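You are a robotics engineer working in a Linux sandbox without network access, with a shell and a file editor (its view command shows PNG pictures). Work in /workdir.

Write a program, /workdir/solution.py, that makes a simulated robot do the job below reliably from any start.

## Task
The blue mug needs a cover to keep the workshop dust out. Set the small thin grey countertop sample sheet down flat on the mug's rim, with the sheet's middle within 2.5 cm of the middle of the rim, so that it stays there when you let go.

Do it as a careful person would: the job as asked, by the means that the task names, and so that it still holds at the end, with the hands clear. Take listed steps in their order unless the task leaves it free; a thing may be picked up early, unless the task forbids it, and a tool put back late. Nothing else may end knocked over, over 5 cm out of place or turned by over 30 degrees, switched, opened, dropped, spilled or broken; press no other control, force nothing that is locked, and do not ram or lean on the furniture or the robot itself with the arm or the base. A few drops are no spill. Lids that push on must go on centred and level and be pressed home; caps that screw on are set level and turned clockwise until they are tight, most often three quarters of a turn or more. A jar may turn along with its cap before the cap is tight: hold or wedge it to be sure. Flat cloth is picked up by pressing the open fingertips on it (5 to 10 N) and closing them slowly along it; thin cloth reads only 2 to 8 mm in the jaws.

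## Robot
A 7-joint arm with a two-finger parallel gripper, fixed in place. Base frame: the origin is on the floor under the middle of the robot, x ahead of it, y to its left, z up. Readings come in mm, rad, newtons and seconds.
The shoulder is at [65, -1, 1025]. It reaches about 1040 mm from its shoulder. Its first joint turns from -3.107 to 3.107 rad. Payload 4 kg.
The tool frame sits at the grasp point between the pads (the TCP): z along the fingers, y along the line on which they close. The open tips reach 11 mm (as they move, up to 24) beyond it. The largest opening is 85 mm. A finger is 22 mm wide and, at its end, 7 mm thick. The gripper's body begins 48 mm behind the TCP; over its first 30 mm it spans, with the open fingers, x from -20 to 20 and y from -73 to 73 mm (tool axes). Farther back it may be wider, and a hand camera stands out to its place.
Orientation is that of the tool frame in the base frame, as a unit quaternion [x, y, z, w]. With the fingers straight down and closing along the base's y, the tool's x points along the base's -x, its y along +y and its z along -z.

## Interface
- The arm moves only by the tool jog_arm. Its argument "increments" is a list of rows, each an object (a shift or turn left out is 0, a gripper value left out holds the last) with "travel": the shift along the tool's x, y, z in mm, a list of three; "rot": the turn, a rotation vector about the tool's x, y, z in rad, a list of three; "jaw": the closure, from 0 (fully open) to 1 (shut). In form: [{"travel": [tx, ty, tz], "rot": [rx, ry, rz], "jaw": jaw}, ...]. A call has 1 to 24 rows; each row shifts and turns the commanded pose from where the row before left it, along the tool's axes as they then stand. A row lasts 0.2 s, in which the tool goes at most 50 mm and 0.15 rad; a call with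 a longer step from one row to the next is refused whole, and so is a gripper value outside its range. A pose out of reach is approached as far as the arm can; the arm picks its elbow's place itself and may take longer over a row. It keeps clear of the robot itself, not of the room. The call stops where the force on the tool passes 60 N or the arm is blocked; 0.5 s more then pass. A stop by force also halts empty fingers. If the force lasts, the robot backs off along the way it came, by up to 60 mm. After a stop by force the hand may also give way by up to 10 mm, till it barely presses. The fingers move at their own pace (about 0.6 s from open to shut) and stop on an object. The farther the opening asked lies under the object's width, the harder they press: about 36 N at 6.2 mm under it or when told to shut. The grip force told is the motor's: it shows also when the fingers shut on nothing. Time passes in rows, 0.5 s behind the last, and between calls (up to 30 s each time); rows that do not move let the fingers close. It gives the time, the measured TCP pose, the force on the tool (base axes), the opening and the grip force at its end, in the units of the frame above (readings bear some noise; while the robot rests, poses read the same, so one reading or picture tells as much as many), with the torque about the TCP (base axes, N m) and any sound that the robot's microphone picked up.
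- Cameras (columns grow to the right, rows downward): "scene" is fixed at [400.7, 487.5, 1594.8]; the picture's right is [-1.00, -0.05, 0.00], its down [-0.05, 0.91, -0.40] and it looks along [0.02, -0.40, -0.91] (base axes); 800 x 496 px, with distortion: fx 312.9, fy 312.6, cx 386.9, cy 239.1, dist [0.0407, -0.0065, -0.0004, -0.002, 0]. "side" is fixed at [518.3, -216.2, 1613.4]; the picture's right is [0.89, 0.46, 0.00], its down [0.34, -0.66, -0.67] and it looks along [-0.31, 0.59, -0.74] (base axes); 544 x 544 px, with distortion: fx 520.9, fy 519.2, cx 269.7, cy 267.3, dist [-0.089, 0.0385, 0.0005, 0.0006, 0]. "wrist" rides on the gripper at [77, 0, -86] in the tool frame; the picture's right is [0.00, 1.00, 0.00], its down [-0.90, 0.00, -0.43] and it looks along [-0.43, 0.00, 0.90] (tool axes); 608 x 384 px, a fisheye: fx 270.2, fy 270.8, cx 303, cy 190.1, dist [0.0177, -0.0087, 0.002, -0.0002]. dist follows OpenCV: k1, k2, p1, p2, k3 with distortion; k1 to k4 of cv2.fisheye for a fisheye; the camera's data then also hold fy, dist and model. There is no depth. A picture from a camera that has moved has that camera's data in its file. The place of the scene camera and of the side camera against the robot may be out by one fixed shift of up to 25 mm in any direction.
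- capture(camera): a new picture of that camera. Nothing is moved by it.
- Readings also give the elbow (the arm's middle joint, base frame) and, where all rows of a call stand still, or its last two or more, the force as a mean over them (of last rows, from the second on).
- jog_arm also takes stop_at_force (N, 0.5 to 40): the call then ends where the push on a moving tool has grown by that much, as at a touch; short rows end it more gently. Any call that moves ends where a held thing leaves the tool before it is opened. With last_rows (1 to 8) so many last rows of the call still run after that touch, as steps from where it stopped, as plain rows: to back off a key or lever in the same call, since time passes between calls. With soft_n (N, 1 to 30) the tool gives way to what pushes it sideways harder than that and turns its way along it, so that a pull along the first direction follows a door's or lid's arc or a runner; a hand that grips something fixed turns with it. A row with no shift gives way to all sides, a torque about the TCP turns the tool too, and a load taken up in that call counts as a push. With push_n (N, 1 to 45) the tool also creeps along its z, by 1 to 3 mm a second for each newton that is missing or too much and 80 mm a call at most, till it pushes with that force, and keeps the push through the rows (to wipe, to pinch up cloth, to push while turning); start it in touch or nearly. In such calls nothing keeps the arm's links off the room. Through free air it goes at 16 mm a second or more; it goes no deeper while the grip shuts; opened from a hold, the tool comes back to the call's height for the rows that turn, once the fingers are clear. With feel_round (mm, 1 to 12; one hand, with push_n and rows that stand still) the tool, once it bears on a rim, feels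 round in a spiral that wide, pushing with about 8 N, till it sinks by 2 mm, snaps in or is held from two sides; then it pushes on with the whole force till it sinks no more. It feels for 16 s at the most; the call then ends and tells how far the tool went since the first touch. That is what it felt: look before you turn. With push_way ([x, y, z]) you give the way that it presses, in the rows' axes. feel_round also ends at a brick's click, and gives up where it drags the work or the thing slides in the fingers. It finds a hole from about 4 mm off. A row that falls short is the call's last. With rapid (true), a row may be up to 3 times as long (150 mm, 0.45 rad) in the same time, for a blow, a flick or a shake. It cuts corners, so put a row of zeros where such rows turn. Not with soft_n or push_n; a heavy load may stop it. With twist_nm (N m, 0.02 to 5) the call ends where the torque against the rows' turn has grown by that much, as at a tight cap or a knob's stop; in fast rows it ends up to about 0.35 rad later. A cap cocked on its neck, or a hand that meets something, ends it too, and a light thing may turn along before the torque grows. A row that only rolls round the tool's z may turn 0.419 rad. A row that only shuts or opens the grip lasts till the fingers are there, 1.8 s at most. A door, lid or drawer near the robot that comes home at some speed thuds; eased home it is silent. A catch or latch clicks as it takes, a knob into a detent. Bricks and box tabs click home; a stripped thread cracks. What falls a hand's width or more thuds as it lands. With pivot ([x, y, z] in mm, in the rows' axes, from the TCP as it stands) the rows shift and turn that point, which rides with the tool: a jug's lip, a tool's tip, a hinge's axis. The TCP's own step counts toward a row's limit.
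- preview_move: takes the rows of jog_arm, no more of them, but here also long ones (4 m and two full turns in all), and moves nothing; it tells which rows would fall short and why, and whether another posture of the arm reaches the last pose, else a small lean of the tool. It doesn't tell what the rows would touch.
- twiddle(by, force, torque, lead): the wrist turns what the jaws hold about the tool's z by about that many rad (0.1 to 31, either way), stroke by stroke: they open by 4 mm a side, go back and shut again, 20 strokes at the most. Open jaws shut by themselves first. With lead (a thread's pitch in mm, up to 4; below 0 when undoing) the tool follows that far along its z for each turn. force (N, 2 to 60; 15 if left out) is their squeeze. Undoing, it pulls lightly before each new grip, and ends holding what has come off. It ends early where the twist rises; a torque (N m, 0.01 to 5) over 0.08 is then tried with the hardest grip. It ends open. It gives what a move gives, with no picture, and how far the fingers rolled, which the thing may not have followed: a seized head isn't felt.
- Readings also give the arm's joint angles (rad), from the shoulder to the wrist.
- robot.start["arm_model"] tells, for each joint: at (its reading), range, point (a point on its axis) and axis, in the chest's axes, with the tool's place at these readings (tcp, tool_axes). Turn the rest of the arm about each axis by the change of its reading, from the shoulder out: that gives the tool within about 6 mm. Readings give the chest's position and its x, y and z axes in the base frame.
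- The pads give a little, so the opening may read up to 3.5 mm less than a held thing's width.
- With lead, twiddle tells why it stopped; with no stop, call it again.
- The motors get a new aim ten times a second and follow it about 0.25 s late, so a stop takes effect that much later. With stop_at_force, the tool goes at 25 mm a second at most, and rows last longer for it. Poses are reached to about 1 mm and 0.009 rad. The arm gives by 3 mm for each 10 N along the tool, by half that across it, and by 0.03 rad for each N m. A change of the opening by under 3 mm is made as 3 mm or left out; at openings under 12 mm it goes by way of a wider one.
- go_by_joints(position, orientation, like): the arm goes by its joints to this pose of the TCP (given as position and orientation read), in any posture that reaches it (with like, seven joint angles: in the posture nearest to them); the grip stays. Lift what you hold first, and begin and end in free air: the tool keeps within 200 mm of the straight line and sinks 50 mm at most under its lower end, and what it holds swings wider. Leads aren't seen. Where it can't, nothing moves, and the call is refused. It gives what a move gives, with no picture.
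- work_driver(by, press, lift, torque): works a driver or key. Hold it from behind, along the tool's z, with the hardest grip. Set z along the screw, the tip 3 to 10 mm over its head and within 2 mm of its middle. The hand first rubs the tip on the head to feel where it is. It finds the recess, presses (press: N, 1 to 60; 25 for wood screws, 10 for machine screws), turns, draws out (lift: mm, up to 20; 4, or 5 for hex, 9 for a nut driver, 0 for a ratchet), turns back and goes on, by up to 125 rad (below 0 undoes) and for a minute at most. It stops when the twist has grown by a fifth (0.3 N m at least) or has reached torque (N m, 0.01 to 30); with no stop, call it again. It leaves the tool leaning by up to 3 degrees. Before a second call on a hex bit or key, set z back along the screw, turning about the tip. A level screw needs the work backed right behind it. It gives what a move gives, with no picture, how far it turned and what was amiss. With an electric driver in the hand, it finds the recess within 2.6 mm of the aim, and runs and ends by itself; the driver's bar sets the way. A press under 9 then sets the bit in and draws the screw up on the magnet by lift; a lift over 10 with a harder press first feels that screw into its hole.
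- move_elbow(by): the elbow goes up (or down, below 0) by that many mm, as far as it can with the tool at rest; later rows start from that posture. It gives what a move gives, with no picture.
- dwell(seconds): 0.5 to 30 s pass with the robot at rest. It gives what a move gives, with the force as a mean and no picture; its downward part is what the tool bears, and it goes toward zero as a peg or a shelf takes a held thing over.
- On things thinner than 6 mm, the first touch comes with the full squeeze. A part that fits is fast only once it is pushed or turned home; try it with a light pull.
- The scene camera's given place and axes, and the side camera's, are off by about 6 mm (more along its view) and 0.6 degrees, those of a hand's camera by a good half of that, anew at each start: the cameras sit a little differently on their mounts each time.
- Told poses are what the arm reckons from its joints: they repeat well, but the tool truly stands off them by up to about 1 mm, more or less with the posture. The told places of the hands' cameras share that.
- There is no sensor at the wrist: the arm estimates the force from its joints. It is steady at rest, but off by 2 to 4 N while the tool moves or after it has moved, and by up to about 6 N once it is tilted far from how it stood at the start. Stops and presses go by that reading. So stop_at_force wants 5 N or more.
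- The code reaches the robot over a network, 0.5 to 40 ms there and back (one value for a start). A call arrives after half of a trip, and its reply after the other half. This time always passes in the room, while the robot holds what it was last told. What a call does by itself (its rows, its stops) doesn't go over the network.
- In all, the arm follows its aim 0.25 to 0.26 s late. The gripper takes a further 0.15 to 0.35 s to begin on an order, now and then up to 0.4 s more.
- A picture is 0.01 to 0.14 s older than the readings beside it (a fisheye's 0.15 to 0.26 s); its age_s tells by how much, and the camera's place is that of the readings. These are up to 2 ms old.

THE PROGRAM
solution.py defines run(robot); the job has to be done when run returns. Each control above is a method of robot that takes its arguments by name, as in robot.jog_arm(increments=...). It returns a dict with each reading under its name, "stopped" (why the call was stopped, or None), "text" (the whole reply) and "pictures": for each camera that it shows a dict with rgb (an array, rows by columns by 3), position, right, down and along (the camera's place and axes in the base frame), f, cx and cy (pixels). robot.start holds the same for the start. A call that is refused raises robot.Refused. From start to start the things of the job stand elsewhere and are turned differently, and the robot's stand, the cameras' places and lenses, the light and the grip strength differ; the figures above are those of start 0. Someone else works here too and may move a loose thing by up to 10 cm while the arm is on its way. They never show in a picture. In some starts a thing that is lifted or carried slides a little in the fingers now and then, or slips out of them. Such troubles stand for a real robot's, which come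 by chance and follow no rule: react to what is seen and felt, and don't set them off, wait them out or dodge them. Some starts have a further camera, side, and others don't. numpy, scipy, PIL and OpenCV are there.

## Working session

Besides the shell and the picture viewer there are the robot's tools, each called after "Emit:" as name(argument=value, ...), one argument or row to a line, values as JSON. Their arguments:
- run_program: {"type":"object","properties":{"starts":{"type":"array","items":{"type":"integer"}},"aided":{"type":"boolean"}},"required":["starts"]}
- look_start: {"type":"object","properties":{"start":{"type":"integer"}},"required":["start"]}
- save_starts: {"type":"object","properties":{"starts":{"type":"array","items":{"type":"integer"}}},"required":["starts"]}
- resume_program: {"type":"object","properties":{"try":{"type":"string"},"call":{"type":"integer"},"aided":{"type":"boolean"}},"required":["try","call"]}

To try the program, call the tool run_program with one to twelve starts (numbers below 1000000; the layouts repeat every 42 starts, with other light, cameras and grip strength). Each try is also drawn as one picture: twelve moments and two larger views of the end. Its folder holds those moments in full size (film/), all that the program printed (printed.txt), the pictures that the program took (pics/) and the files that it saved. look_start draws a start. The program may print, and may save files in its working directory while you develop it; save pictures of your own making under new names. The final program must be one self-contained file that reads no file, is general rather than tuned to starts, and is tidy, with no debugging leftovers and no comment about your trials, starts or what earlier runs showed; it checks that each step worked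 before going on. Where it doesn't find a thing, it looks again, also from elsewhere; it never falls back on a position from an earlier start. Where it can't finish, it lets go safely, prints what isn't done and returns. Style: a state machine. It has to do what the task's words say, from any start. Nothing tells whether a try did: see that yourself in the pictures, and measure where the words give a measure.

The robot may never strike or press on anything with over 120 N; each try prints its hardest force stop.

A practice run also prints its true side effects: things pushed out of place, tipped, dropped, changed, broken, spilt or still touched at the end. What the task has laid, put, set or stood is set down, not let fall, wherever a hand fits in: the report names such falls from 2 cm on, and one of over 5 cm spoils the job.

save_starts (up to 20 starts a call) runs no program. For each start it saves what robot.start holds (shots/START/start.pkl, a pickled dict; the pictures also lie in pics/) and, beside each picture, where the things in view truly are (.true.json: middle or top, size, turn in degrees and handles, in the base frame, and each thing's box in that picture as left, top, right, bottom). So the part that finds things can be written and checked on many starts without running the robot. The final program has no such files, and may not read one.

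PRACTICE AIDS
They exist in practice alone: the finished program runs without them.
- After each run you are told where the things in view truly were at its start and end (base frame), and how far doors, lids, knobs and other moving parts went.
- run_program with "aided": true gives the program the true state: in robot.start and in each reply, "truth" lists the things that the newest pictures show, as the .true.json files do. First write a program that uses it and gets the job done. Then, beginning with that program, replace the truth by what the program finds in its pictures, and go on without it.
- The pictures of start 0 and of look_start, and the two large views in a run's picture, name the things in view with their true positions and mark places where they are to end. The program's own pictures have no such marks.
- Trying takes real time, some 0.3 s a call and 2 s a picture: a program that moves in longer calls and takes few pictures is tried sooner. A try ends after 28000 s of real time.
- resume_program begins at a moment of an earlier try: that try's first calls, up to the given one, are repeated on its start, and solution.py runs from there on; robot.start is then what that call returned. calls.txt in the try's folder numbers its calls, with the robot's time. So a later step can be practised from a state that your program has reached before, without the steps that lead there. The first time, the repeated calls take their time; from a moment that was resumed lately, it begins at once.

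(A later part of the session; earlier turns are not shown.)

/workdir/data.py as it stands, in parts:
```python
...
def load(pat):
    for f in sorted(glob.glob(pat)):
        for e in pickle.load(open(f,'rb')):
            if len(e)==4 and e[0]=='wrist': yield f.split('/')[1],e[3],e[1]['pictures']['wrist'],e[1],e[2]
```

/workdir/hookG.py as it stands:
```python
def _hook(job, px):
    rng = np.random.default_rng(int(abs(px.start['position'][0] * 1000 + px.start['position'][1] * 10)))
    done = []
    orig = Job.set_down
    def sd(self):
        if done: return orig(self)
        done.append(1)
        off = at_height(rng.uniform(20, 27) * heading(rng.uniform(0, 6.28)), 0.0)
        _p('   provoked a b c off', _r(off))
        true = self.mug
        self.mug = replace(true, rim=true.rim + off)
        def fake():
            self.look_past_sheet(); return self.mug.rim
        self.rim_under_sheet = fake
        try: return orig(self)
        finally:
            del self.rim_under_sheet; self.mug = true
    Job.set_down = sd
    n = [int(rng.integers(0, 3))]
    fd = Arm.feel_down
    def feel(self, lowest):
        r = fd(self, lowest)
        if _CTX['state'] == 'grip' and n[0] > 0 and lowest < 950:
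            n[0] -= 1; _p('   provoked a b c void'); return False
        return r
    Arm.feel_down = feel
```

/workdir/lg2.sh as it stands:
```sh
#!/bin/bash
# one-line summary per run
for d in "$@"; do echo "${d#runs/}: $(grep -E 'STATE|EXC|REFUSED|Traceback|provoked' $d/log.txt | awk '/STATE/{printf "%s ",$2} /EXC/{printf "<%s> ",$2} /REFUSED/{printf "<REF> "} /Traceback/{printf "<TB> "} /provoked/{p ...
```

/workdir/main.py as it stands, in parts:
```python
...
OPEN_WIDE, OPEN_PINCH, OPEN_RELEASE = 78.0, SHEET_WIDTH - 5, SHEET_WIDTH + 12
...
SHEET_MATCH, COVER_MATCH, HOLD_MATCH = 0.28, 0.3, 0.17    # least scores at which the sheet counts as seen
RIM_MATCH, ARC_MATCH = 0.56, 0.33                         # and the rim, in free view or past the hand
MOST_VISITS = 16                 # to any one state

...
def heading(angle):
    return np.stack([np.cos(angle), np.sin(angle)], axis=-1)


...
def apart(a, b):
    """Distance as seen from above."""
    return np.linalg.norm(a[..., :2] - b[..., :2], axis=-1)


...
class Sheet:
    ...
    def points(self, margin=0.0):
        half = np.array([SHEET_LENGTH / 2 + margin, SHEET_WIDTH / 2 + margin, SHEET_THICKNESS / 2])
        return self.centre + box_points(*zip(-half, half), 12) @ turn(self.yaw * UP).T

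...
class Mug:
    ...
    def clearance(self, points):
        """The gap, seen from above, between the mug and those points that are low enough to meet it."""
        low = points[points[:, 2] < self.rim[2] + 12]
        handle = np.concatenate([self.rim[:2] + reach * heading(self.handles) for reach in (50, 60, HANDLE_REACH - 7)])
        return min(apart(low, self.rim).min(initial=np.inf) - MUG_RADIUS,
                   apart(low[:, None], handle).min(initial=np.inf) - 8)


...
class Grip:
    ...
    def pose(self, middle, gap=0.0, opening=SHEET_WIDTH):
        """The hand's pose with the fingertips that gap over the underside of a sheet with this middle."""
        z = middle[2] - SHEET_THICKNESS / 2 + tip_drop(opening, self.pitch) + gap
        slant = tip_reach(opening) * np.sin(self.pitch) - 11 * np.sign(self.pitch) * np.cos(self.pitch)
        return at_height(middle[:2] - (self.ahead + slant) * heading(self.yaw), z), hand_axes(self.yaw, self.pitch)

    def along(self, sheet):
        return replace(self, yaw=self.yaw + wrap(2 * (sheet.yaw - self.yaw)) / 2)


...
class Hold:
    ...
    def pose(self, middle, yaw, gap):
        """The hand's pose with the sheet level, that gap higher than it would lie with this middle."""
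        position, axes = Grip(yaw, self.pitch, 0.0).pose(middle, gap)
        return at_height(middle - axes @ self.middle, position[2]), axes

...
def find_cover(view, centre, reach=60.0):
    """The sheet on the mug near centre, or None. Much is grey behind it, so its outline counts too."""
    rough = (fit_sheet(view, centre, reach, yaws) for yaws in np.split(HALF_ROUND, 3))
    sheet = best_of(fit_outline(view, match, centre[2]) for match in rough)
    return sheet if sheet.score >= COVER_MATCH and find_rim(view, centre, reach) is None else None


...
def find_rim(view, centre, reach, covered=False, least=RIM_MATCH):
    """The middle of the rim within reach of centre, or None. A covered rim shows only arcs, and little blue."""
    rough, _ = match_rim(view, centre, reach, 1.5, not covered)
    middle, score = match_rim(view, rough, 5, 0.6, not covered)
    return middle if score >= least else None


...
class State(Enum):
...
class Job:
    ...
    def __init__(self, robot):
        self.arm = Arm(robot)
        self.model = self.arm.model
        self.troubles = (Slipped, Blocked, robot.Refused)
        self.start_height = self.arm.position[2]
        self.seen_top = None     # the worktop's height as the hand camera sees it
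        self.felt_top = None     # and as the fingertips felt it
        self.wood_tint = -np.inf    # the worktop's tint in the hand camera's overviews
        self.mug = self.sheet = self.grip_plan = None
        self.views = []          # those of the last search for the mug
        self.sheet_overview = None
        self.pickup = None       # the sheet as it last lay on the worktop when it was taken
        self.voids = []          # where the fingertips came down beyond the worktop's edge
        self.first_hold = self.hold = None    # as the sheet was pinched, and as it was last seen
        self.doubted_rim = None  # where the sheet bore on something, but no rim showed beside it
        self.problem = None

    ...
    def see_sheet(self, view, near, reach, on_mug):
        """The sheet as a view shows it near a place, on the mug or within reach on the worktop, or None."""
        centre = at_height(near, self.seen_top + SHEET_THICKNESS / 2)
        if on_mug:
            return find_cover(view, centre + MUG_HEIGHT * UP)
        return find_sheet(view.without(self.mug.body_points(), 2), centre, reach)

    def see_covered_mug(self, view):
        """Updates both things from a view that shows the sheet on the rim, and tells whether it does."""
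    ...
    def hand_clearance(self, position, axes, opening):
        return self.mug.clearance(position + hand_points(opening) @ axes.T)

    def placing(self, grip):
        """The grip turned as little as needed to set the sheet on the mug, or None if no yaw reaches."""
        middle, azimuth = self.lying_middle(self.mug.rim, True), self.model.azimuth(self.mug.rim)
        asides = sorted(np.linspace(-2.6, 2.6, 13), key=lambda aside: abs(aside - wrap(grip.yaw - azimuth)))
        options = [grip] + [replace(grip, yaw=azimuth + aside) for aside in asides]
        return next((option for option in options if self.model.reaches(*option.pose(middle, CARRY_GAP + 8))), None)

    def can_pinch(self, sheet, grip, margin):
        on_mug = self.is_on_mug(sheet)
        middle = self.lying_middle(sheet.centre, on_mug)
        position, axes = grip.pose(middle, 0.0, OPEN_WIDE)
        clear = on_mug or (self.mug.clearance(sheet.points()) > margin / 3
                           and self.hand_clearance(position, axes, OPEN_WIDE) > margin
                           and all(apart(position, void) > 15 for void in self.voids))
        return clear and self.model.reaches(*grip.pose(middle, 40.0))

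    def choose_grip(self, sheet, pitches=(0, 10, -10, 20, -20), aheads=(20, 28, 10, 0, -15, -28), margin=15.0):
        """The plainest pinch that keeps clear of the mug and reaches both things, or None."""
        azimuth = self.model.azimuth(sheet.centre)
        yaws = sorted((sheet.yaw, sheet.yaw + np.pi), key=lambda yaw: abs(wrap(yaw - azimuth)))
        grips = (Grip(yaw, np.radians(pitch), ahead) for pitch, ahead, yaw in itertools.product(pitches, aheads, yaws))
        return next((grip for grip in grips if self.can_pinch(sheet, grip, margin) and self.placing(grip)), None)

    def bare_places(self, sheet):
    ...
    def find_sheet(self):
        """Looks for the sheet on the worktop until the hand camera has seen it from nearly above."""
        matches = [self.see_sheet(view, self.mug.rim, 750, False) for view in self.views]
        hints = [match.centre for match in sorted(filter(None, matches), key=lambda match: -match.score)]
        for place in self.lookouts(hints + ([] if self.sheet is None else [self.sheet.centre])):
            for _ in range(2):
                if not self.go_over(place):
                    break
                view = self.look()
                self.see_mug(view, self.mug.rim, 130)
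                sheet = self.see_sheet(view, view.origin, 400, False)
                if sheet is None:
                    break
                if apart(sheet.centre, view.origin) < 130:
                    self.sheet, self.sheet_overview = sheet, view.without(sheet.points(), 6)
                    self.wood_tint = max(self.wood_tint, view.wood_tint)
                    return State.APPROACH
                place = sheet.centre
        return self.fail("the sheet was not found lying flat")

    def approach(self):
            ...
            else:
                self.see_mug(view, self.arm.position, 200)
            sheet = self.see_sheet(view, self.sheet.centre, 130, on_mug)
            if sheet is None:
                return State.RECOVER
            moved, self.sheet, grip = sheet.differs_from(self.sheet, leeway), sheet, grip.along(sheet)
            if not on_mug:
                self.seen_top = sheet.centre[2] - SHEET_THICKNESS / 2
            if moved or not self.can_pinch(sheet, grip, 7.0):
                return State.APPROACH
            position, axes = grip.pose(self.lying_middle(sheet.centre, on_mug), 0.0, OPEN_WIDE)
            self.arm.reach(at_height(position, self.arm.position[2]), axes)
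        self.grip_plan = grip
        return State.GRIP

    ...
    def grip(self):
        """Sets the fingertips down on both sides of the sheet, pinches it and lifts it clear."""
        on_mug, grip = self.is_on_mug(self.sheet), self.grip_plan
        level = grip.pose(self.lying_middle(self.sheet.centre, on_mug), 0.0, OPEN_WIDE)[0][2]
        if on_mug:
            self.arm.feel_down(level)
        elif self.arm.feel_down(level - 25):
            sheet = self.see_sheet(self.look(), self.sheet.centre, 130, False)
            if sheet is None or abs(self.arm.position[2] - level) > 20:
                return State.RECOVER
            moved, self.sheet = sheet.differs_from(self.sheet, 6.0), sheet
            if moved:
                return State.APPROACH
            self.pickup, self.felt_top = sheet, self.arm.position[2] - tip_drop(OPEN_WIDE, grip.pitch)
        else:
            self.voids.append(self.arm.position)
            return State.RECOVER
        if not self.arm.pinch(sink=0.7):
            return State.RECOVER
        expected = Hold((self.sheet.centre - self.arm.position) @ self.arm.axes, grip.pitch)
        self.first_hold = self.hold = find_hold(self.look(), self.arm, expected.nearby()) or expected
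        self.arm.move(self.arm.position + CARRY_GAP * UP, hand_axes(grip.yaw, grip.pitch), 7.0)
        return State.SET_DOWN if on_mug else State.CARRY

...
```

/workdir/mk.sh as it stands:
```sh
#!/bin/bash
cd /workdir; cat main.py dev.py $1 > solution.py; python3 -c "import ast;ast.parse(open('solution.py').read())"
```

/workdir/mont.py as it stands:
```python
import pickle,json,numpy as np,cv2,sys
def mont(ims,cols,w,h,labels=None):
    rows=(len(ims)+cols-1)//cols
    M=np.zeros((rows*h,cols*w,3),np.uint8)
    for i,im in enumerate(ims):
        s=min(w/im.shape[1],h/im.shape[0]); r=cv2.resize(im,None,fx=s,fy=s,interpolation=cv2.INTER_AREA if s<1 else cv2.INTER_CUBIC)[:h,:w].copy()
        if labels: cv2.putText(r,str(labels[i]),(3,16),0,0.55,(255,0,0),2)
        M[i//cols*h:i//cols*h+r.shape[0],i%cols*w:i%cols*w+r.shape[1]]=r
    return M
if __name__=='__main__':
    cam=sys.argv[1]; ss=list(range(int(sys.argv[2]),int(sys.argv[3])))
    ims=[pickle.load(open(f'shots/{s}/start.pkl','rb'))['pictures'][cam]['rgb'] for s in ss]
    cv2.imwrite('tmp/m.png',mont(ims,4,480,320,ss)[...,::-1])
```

Emit:
run_program(
  starts=[78,64,22,6,14,35,26,38],
  aided=true,
)

```text
start 78: the program ran to its end; ended at 94 s after 72 calls; force stops 0; side effects: none; picture: runs/025_start78/film.png
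truly, at the start (base frame, mm): countertop sample middle [377.0, 310.0, 891.0], turned -45.0 degrees; mug middle [186.0, 404.0, 936.0], turned -13.0 degrees
truly, at the end (base frame, mm): countertop sample middle [170.0, 409.0, 986.0], turned 63.0 degrees; mug middle [186.0, 404.0, 936.0], turned -13.0 degrees; cut list middle [431.0, 613.0, 889.0], its own corners [[307.0, 625.0, 889.0], [510.0, 517.0, 889.0], [555.0, 601.0, 889.0], [352.0, 708.0, 889.0]], 100% lying open

start 64: the program ran to its end; ended at 176 s after 122 calls; force stops 0; side effects: none; picture: runs/025_start64/film.png
truly, at the start (base frame, mm): countertop sample middle [612.0, 55.0, 891.0], turned -45.0 degrees; mug middle [508.0, 126.0, 936.0], turned 119.0 degrees
truly, at the end (base frame, mm): countertop sample middle [534.0, 130.0, 986.0], turned -120.0 degrees; mug middle [508.0, 126.0, 936.0], turned 119.0 degrees
truly, parts that move: island near top drawer slides from 0 (shut) to 420 (open) mm: 0 at the start, 0 to 0 on the way, 0 at the end

start 22: the program ran to its end; ended at 137 s after 95 calls; force stops 0; side effects: none; picture: runs/025_start22/film.png
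truly, at the start (base frame, mm): countertop sample middle [612.0, 55.0, 891.0], turned -45.0 degrees; mug middle [508.0, 126.0, 936.0], turned 119.0 degrees
truly, at the end (base frame, mm): countertop sample middle [514.0, 113.0, 986.0], turned -120.0 degrees; mug middle [508.0, 126.0, 936.0], turned 118.0 degrees
truly, parts that move: island near top drawer slides from 0 (shut) to 420 (open) mm: 0 at the start, 0 to 0 on the way, 0 at the end

start 6: the program ran to its end; ended at 240 s after 158 calls; force stops 0; side effects: none; picture: runs/025_start6/film.png
truly, at the start (base frame, mm): countertop sample middle [620.0, 371.0, 891.0], turned -45.0 degrees; mug middle [527.0, 316.0, 936.0], turned 49.0 degrees; cut list middle [466.0, 648.0, 889.0], its own corners [[343.0, 660.0, 889.0], [546.0, 552.0, 889.0], [590.0, 636.0, 889.0], [387.0, 744.0, 889.0]], 100% lying open
truly, at the end (base frame, mm): countertop sample middle [511.0, 279.0, 986.0], turned 106.0 degrees; mug middle [527.0, 316.0, 936.0], turned 49.0 degrees
truly, parts that move: island near middle drawer slides from 0 (shut) to 420 (open) mm: 0 at the start, 0 to 0 on the way, 0 at the end

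start 14: the program ran to its end; ended at 197 s after 139 calls; force stops 0; side effects: none; picture: runs/025_start14/film.png
truly, at the start (base frame, mm): countertop sample middle [459.0, 398.0, 891.0], turned -45.0 degrees; mug middle [446.0, 299.0, 936.0], turned 139.0 degrees
truly, at the end (base frame, mm): countertop sample middle [438.0, 295.0, 986.0], turned -10.0 degrees; mug middle [446.0, 299.0, 936.0], turned 139.0 degrees

start 35: the program ran to its end; ended at 175 s after 114 calls; force stops 0; side effects: none; picture: runs/025_start35/film.png
truly, at the start (base frame, mm): countertop sample middle [373.0, 224.0, 891.0], turned -45.0 degrees; mug middle [264.0, 552.0, 936.0], turned 157.0 degrees
truly, at the end (base frame, mm): countertop sample middle [281.0, 547.0, 986.0], turned 17.0 degrees; mug middle [264.0, 552.0, 936.0], turned 157.0 degrees; cut list middle [537.0, 577.0, 889.0], its own corners [[413.0, 589.0, 889.0], [616.0, 481.0, 889.0], [661.0, 565.0, 889.0], [458.0, 673.0, 889.0]], 100% lying open

start 26: the program ran to its end; ended at 206 s after 127 calls; force stops 0; side effects: none; picture: runs/025_start26/film.png
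truly, at the start (base frame, mm): countertop sample middle [363.0, 234.0, 891.0], turned -45.0 degrees; mug middle [395.0, 464.0, 936.0], turned -82.0 degrees
truly, at the end (base frame, mm): countertop sample middle [363.0, 234.0, 891.0], turned -45.0 degrees; mug middle [395.0, 464.0, 936.0], turned -82.0 degrees; cut list middle [537.0, 577.0, 889.0], its own corners [[413.0, 589.0, 889.0], [616.0, 481.0, 889.0], [661.0, 565.0, 889.0], [458.0, 673.0, 889.0]], 100% lying open

start 38: the program ran to its end; ended at 349 s after 231 calls; force stops 0; side effects: none; picture: runs/025_start38/film.png
truly, at the start (base frame, mm): countertop sample middle [538.0, 4.0, 891.0], turned -45.0 degrees; mug middle [218.0, 544.0, 936.0], turned -94.0 degrees
truly, at the end (base frame, mm): countertop sample middle [221.0, 563.0, 986.0], turned 30.0 degrees; mug middle [218.0, 544.0, 936.0], turned -94.0 degrees; cut list middle [502.0, 542.0, 889.0], its own corners [[378.0, 554.0, 889.0], [581.0, 446.0, 889.0], [626.0, 530.0, 889.0], [423.0, 638.0, 889.0]], 100% lying open
```

```bash
cd /workdir && ./lg2.sh runs/025_*
```

```text
025_start14: F A drag R F A G <Pvoid> R F A G C <Poff> S K F R  | 0m Not done: , because the sheet was not found lying flat. FINAL [-22.3, 8.5, 986.0] tilt 0 
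025_start22: F A G <Pvoid> R F A G C <Poff> S K A G S K  | 0m FINAL [-2.9, 3.8, 986.0] tilt 0 
025_start26: F A G <Pvoid> R F A G <Pvoid> R F A A A A A A A A A A A A A A R  | 0m Not done: , because the step APPROACH kept failing. FINAL [-29.4, -248.8, 891.0] tilt 0 
025_start35: F A G <Pvoid> R F A G <Pvoid> R F A G C <Poff> S <Slipped> R M K A G S K  | 0m FINAL [-0.5, 2.4, 986.0] tilt 0 
025_start38: F A G <Pvoid> R F A G <Pvoid> R F A G C <Slipped> R F A G C <Slipped> R F A G C <Slipped> R F A G C <Slipped> R F A G C <Poff> S K A G S K  | 0m FINAL [1.7, 0.0, 986.0] tilt 0 
025_start6: F A drag R F A G C <Slipped> R F A A G C <Poff> S K F R  | 0m Not done: , because the sheet was not found lying flat. FINAL [-3.5, -22.7, 986.0] tilt 0 
025_start64: F A G <Pvoid> R F A A G C <Poff> S K F R  | 0m Not done: , because the sheet was not found lying flat. FINAL [16.8, 20.6, 986.0] tilt 0 
025_start78: F A G C <Poff> S K A G S K  | 0m FINAL [2.5, 0.7, 986.0] tilt 0 
```

```bash
cd /workdir && for k in 14 6 64; do echo == $k; awk '/STATE check/{f++} f>=1' runs/025_start$k/log.txt | grep -E "STATE|cover|rim \[" | head -9 | cut -c1-100; done; grep -E "est top.*grip" runs/025_start26/log.txt | sed 's/.*sheet//' | head -14
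```

```text
== 14
STATE check
     cover [441.2, 296.7, 986.8] -8.4 score 0.42
     cover [440.7, 297.6, 985.9] 169.7 score 0.50
     rim [462.8, 289.5, 985.4] score 0.63 (True,)
STATE find_mug
     cover [438.5, 300.8, 985.9] -5.7 score 0.27
     cover [438.8, 298.4, 985.9] 171.6 score 0.31
     rim [459.2, 291.3, 985.4] score 0.61 (True,)
     rim [459.4, 291.4, 983.4] score 0.61 (True,)
== 6
STATE check
     cover [508.5, 281.2, 991.5] 105.6 score 0.45
     cover [508.6, 287.4, 1002.9] 112.6 score 0.25
     rim [511.0, 304.8, 992.9] score 0.57 (True,)
STATE find_mug
     cover [508.5, 291.1, 990.5] 105.4 score 0.39
     cover [511.1, 288.6, 1002.9] 111.6 score 0.29
     rim [514.3, 304.5, 992.9] score 0.57 (True,)
     rim [514.2, 304.7, 990.9] score 0.56 (True,)
== 64
STATE check
     cover [534.9, 127.9, 983.6] 61.4 score 0.37
     cover [536.6, 128.2, 993.1] 60.0 score 0.36
     cover [504.9, 115.2, 992.2] 154.7 score 0.23
     rim [518.9, 110.1, 984.1] score 0.58 (True,)
STATE find_mug
     cover [532.7, 127.3, 977.9] 61.6 score 0.34
     rim [515.9, 107.7, 984.1] score 0.62 (True,)
     rim [515.9, 107.9, 982.1] score 0.63 (True,)
 [364.4, 228.5, 889.2] 135 grip 315 0 20
 [364.4, 228.5, 889.2] 135 grip 315 0 20
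 [364.4, 228.5, 889.2] 135 grip 315 0 20
 [364.4, 228.5, 889.2] 135 grip 315 0 20
 [369.8, 235.5, 893.2] 135 grip 315 0 20
 [359.7, 239.0, 889.2] 135 grip 135 0 20
 [359.7, 239.0, 889.2] 135 grip 135 0 20
 [359.7, 239.0, 889.2] 135 grip 135 0 20
 [359.7, 239.0, 889.2] 135 grip 135 0 20
 [369.7, 235.9, 891.2] 134 grip 135 0 20
 [359.2, 238.6, 889.2] 135 grip 135 0 20
 [364.1, 227.2, 889.2] 135 grip 135 0 20
 [359.2, 238.6, 889.2] 135 grip 135 0 20
 [364.0, 227.2, 889.2] 135 grip 135 0 20
```

```bash
cd /workdir && python3 - <<'E'
s=open('main.py').read()
def rep(a,b,n=1):
    global s
    assert s.count(a)==n,(a,s.count(a))
    s=s.replace(a,b)
rep('''        position, axes = grip.pose(middle, 0.0, OPEN_WIDE)
        clear = on_mug or (self.mug.clearance(sheet.points()) > margin / 3
                           and self.hand_clearance(position, axes, OPEN_WIDE) > margin
                           and all(apart(position, void) > 15 for void in self.voids))
''','''        clear = on_mug or (self.mug.clearance(sheet.points()) > margin / 3
                           and self.hand_clearance(*grip.pose(middle, 0.0, OPEN_WIDE), OPEN_WIDE) > margin)
''')
rep('''        self.voids = []          # where the fingertips came down beyond the worktop's edge
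''','''        self.bad_spots = []      # where a pinch proved to lack room, or worktop under the fingertips
''')
rep("self.voids.append(self.arm.position)","self.bad_spots.append(grip.spot(self.sheet))")
rep('''    def along(self, sheet):
''','''    def spot(self, sheet):
        """The place between the fingertips, seen from above."""
        return sheet.centre[:2] - self.ahead * heading(self.yaw)

    def along(self, sheet):
''')
rep('''        return next((grip for grip in grips if self.can_pinch(sheet, grip, margin) and self.placing(grip)), None)
''','''        untried = (grip for grip in grips if all(apart(grip.spot(sheet), spot) > 15 for spot in self.bad_spots))
        return next((grip for grip in untried if self.can_pinch(sheet, grip, margin) and self.placing(grip)), None)
''')
rep('''            if moved or not self.can_pinch(sheet, grip, 7.0):
                return State.APPROACH
''','''            if moved:
                return State.APPROACH
            if not self.can_pinch(sheet, grip, 7.0):
                self.bad_spots.append(grip.spot(sheet))
                return State.APPROACH
''')
rep('''    return sheet if sheet.score >= COVER_MATCH and find_rim(view, centre, reach) is None else None
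''','''    return sheet if sheet.score >= COVER_MATCH and find_rim(view, centre, reach, least=OPEN_MATCH) is None else None
''')
rep('''RIM_MATCH, ARC_MATCH = 0.56, 0.33                         # and the rim, in free view or past the hand
''','''OPEN_MATCH, RIM_MATCH, ARC_MATCH = 0.73, 0.56, 0.33       # and the rim: all of it, a good part, short arcs
''')
rep('''                sheet = self.see_sheet(view, view.origin, 400, False)
                if sheet is None:
                    break
''','''                sheet = self.see_sheet(view, view.origin, 400, False)
                if sheet is None:
                    if self.hold and self.see_covered_mug(view):
                        return State.CHECK
                    break
''')
open('main.py','w').write(s)
E
awk 'length>120{print FILENAME": "FNR": "length}' main.py; sed -i 's/rng.uniform(20, 27)/rng.uniform(20, 30)/' hookG.py; ./mk.sh hookG.py
```

```text
(no output)
```

Emit:
run_program(
  starts=[14,6,64,26,68,48,10,20],
  aided=true,
)

```text
start 14: the program ran to its end; ended at 275 s after 189 calls; force stops 0; side effects: none; picture: runs/026_start14/film.png
truly, at the start (base frame, mm): countertop sample middle [459.0, 398.0, 891.0], turned -45.0 degrees; mug middle [446.0, 299.0, 936.0], turned 139.0 degrees
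truly, at the end (base frame, mm): countertop sample middle [461.0, 288.0, 986.0], turned -33.0 degrees; mug middle [446.0, 299.0, 936.0], turned 139.0 degrees; cut list middle [502.0, 613.0, 889.0], its own corners [[378.0, 625.0, 889.0], [581.0, 517.0, 889.0], [626.0, 601.0, 889.0], [423.0, 708.0, 889.0]], 100% lying open

start 6: the program ran to its end; ended at 134 s after 98 calls; force stops 0; side effects: none; picture: runs/026_start6/film.png
truly, at the start (base frame, mm): countertop sample middle [620.0, 371.0, 891.0], turned -45.0 degrees; mug middle [527.0, 316.0, 936.0], turned 49.0 degrees; cut list middle [466.0, 648.0, 889.0], its own corners [[343.0, 660.0, 889.0], [546.0, 552.0, 889.0], [590.0, 636.0, 889.0], [387.0, 744.0, 889.0]], 100% lying open
truly, at the end (base frame, mm): countertop sample middle [516.0, 303.0, 986.0], turned 76.0 degrees; mug middle [527.0, 316.0, 936.0], turned 49.0 degrees; cut list middle [466.0, 648.0, 889.0], its own corners [[343.0, 660.0, 889.0], [546.0, 552.0, 889.0], [590.0, 636.0, 889.0], [387.0, 744.0, 889.0]], 100% lying open
truly, parts that move: island near middle drawer slides from 0 (shut) to 420 (open) mm: 0 at the start, 0 to 0 on the way, 0 at the end

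start 64: the program ran to its end; ended at 263 s after 178 calls; force stops 0; side effects: none; picture: runs/026_start64/film.png
truly, at the start (base frame, mm): countertop sample middle [612.0, 55.0, 891.0], turned -45.0 degrees; mug middle [508.0, 126.0, 936.0], turned 119.0 degrees
truly, at the end (base frame, mm): countertop sample middle [517.0, 112.0, 986.0], turned -76.0 degrees; mug middle [508.0, 126.0, 936.0], turned 119.0 degrees
truly, parts that move: island near top drawer slides from 0 (shut) to 420 (open) mm: 0 at the start, 0 to 0 on the way, 0 at the end

start 26: the program ran to its end; ended at 167 s after 113 calls; force stops 0; side effects: none; picture: runs/026_start26/film.png
truly, at the start (base frame, mm): countertop sample middle [363.0, 234.0, 891.0], turned -45.0 degrees; mug middle [395.0, 464.0, 936.0], turned -82.0 degrees
truly, at the end (base frame, mm): countertop sample middle [394.0, 480.0, 986.0], turned 171.0 degrees; mug middle [395.0, 464.0, 936.0], turned -82.0 degrees; cut list middle [537.0, 577.0, 889.0], its own corners [[413.0, 589.0, 889.0], [616.0, 481.0, 889.0], [661.0, 565.0, 889.0], [458.0, 673.0, 889.0]], 100% lying open

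start 68: the program ran to its end; ended at 158 s after 102 calls; force stops 0; side effects: island sample on the floor; island sample was dropped, not set down; picture: runs/026_start68/film.png
truly, at the start (base frame, mm): countertop sample middle [363.0, 234.0, 891.0], turned -45.0 degrees; mug middle [395.0, 464.0, 936.0], turned -82.0 degrees
truly, at the end (base frame, mm): countertop sample middle [322.0, 48.0, 2.0], turned 31.0 degrees; mug middle [395.0, 464.0, 936.0], turned -82.0 degrees

start 48: the program ran to its end; ended at 160 s after 116 calls; force stops 0; side effects: none; picture: runs/026_start48/film.png
truly, at the start (base frame, mm): countertop sample middle [620.0, 371.0, 891.0], turned -45.0 degrees; mug middle [527.0, 316.0, 936.0], turned 49.0 degrees; cut list middle [466.0, 648.0, 889.0], its own corners [[343.0, 660.0, 889.0], [546.0, 552.0, 889.0], [590.0, 636.0, 889.0], [387.0, 744.0, 889.0]], 100% lying open
truly, at the end (base frame, mm): countertop sample middle [516.0, 304.0, 986.0], turned -96.0 degrees; mug middle [527.0, 316.0, 936.0], turned 49.0 degrees; cut list middle [466.0, 648.0, 889.0], its own corners [[343.0, 660.0, 889.0], [546.0, 552.0, 889.0], [590.0, 636.0, 889.0], [387.0, 744.0, 889.0]], 100% lying open

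start 10: the program ran to its end; ended at 195 s after 136 calls; force stops 0; side effects: none; picture: runs/026_start10/film.png
truly, at the start (base frame, mm): countertop sample middle [539.0, 399.0, 891.0], turned -45.0 degrees; mug middle [489.0, 272.0, 936.0], turned 111.0 degrees
truly, at the end (base frame, mm): countertop sample middle [497.0, 256.0, 986.0], turned 7.0 degrees; mug middle [489.0, 272.0, 936.0], turned 111.0 degrees; cut list middle [537.0, 648.0, 889.0], its own corners [[413.0, 660.0, 889.0], [616.0, 552.0, 889.0], [661.0, 636.0, 889.0], [458.0, 744.0, 889.0]], 100% lying open

start 20: the program ran to its end; ended at 340 s after 298 calls; force stops 0; side effects: none; picture: runs/026_start20/film.png
truly, at the start (base frame, mm): countertop sample middle [602.0, 77.0, 891.0], turned -45.0 degrees; mug middle [228.0, 495.0, 936.0], turned 172.0 degrees
truly, at the end (base frame, mm): countertop sample middle [222.0, 478.0, 986.0], turned -140.0 degrees; mug middle [228.0, 495.0, 936.0], turned 172.0 degrees; cut list middle [573.0, 612.0, 889.0], its own corners [[449.0, 624.0, 889.0], [652.0, 516.0, 889.0], [697.0, 600.0, 889.0], [494.0, 708.0, 889.0]], 100% lying open
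```

```bash
cd /workdir && ./lg2.sh runs/026_*; for d in runs/026_*; do awk '/STATE check/{f++} f==1' $d/log.txt | grep -E "cover|rim \[" | head -5 | awk '{printf "%s %s | ", $1, ($1=="rim")?$6$7:$NF}'; echo; done
```

```text
026_start10: F A A G C <Slipped> R F A G C <Slipped> R F A G C <Poff> S K A G S K  | 0m FINAL [1.2, 1.7, 986.0] tilt 0 
026_start14: F A drag R F A G <Pvoid> R F A G <Slipped> R F A G C <Slipped> R F A drag R F A G C <Poff> S K A G S K  | 0m FINAL [0.7, 1.5, 986.0] tilt 0 
026_start20: F A G <Pvoid> R F A G C <Poff> S K F K A R M K F K A R F K A R M K F K A R F K A R F K A R M K F K A R M K F K A R M K F K A R R  | 0m Not done: , because the step FIND_MUG kept failing. FINAL [-24.8, -14.4, 986.0] tilt 0 
026_start26: F A G <Pvoid> R F A G <Pvoid> R F A G C <Poff> S K A G S K  | 0m FINAL [1.6, -2.8, 986.0] tilt 0 
026_start48: F A drag R F A G <Pvoid> R F A G C <Poff> S K A G S K  | 0m FINAL [1.5, 2.3, 986.0] tilt 0 
026_start6: F A drag R F A G C <Poff> S K A G S K  | 0m FINAL [1.5, 1.3, 986.0] tilt 0 
026_start64: F A A G <Pvoid> R F A G C <Slipped> R F A drag R F A G C <Slipped> R F A G C <Poff> S K A G S K  | 0m FINAL [-0.2, 2.6, 986.0] tilt 0 
026_start68: F A G <Pvoid> R F A G C <Slipped> R F <REF> R  | 0m Not done: , because the sheet was not found lying flat. FINAL [-70.4, -434.8, 2.0] tilt 180 
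cover 0.40 | cover 0.25 | rim 0.40(True,) | rim 0.76(False,) | cover 0.38 | 
cover 0.47 | rim 0.18(True,) | rim 0.83(False,) | cover 0.48 | rim 0.19(True,) | 
cover 0.24 | rim 0.62(True,) | rim 0.00(True,) | rim 0.64(True,) | cover 0.32 | 
cover 0.43 | cover 0.30 | cover 0.48 | rim 0.49(True,) | rim 0.80(False,) | 
cover 0.52 | cover 0.25 | rim 0.36(True,) | rim 0.77(False,) | cover 0.52 | 
cover 0.23 | cover 0.53 | rim 0.66(True,) | rim 0.84(False,) | cover 0.22 | 
cover 0.24 | cover 0.51 | rim 0.45(True,) | rim 0.78(False,) | cover 0.24 | 
```

```bash
cd /workdir && awk '/STATE grip/{f++} f>=2' runs/026_start68/log.txt | cut -c1-190 | head -24; python3 - <<'E'
import pickle,cv2
from mont import mont
L=pickle.load(open('/workdir/runs/026_start68/log.pkl','rb'))
g=[i for i,x in enumerate(L) if x[3]=='grip'][-1]
sel=[L[g-4],L[g-3],L[g]]
L=pickle.load(open('/workdir/runs/026_start20/log.pkl','rb'))
k=[i for i,x in enumerate(L) if x[3]=='check'][0]
a=[i for i,x in enumerate(L) if x[3]=='approach' and i>k][0]
sel+=[L[k],L[k+3],L[a]]
cv2.imwrite('/workdir/tmp/m.png',mont([x[1]['pictures'][x[0]]['rgb'] for x in sel],3,608,384,[x[3] for x in sel])[...,::-1])
E
```

```text
STATE grip
   #47 jog_arm 24 {'stop_at_force': 5.0} t 76.2 p [379.7, 221.4, 902.8] F [-1.2, -1.0, 2.1] w 78.3 gf 0.1 j [0.61, 0.36, 0.01, 1.92, -0.0, 0.85, 1.76] STOP stopped in row 24: the force on th
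   #49 capture wrist
     sheet [365.4, 233.6, 890.0] 134.7 score 0.61 reach 130 
   #50 jog_arm 8  t 81.3 p [379.3, 220.4, 910.0] F [-0.6, 0.1, 2.8] w 52.4 gf 21.3 j [0.6, 0.35, 0.01, 1.92, -0.01, 0.87, 1.77] 
   #52 capture wrist
   INHAND [22.6, -0.3, 19.0] tilt 0 [889.0, 893.0]
     hold ([20.1, 1.2, 19.7], 0.0) score> 0.5
   #53 jog_arm 3  t 83.5 p [379.0, 220.9, 924.4] F [-0.8, -0.4, -0.2] w 52.4 gf 21.2 j [0.61, 0.33, 0.01, 1.88, -0.0, 0.93, 1.76] 
   #54 jog_arm 1  t 84.2 p [379.7, 220.2, 926.7] F [-1.2, -0.7, 0.0] w 52.4 gf 21.4 j [0.6, 0.33, 0.0, 1.88, -0.0, 0.93, 1.77] 
   est top 890.0 889.1 mug [392.3, 474.7, 985.0] n 2 err [-0.1, -8.1] herr [-3.0, 2.0] sheet [365.4, 233.6, 890.0] 135 grip 135 0 20
STATE carry
   #55 jog_arm 5  t 86.1 p [378.9, 220.2, 1021.2] F [-2.4, -1.2, 1.1] w 46.4 gf 0.1 j [0.59, 0.22, -0.01, 1.69, 0.0, 1.23, 1.76] STOP stopped in row 5: the held thing left the tool; th
   EXC Slipped ['carry:930', 'carry_to:924', 'reach:547']
   est top 890.0 889.1 mug [392.3, 474.7, 985.0] n 2 err [-0.1, -8.1] herr [-3.0, 2.0] sheet [365.4, 233.6, 890.0] 135 grip 135 0 20
STATE recover
   #56 jog_arm 1  t 87.0 p [378.9, 220.2, 1021.1] F [-2.4, -1.2, 1.1] w 64.5 gf 0.2 j [0.59, 0.22, -0.01, 1.69, 0.0, 1.23, 1.76] 
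   #57 jog_arm 2  t 87.9 p [378.7, 220.1, 1060.0] F [-0.4, -1.1, 0.2] w 64.5 gf 0.0 j [0.59, 0.19, -0.02, 1.6, 0.0, 1.35, 1.75] 
   #58 jog_arm 1  t 89.0 p [378.6, 220.0, 1058.7] F [-0.1, -1.3, 0.4] w 85.1 gf 0.1 j [0.59, 0.19, -0.02, 1.6, 0.0, 1.35, 1.75] 
   est top 890.0 889.1 mug [392.3, 474.7, 985.0] n 2 err [-0.1, -8.1] herr [-3.0, 2.0] sheet [365.4, 233.6, 890.0] 135 grip 135 0 20
STATE find_mug
   #59 capture scene
   CHANGE cou [363.0, 236.0, 891.0] -44.0 -> [322.0, 48.0, 2.0] 31.0 tilt 180
   #60 capture side
```

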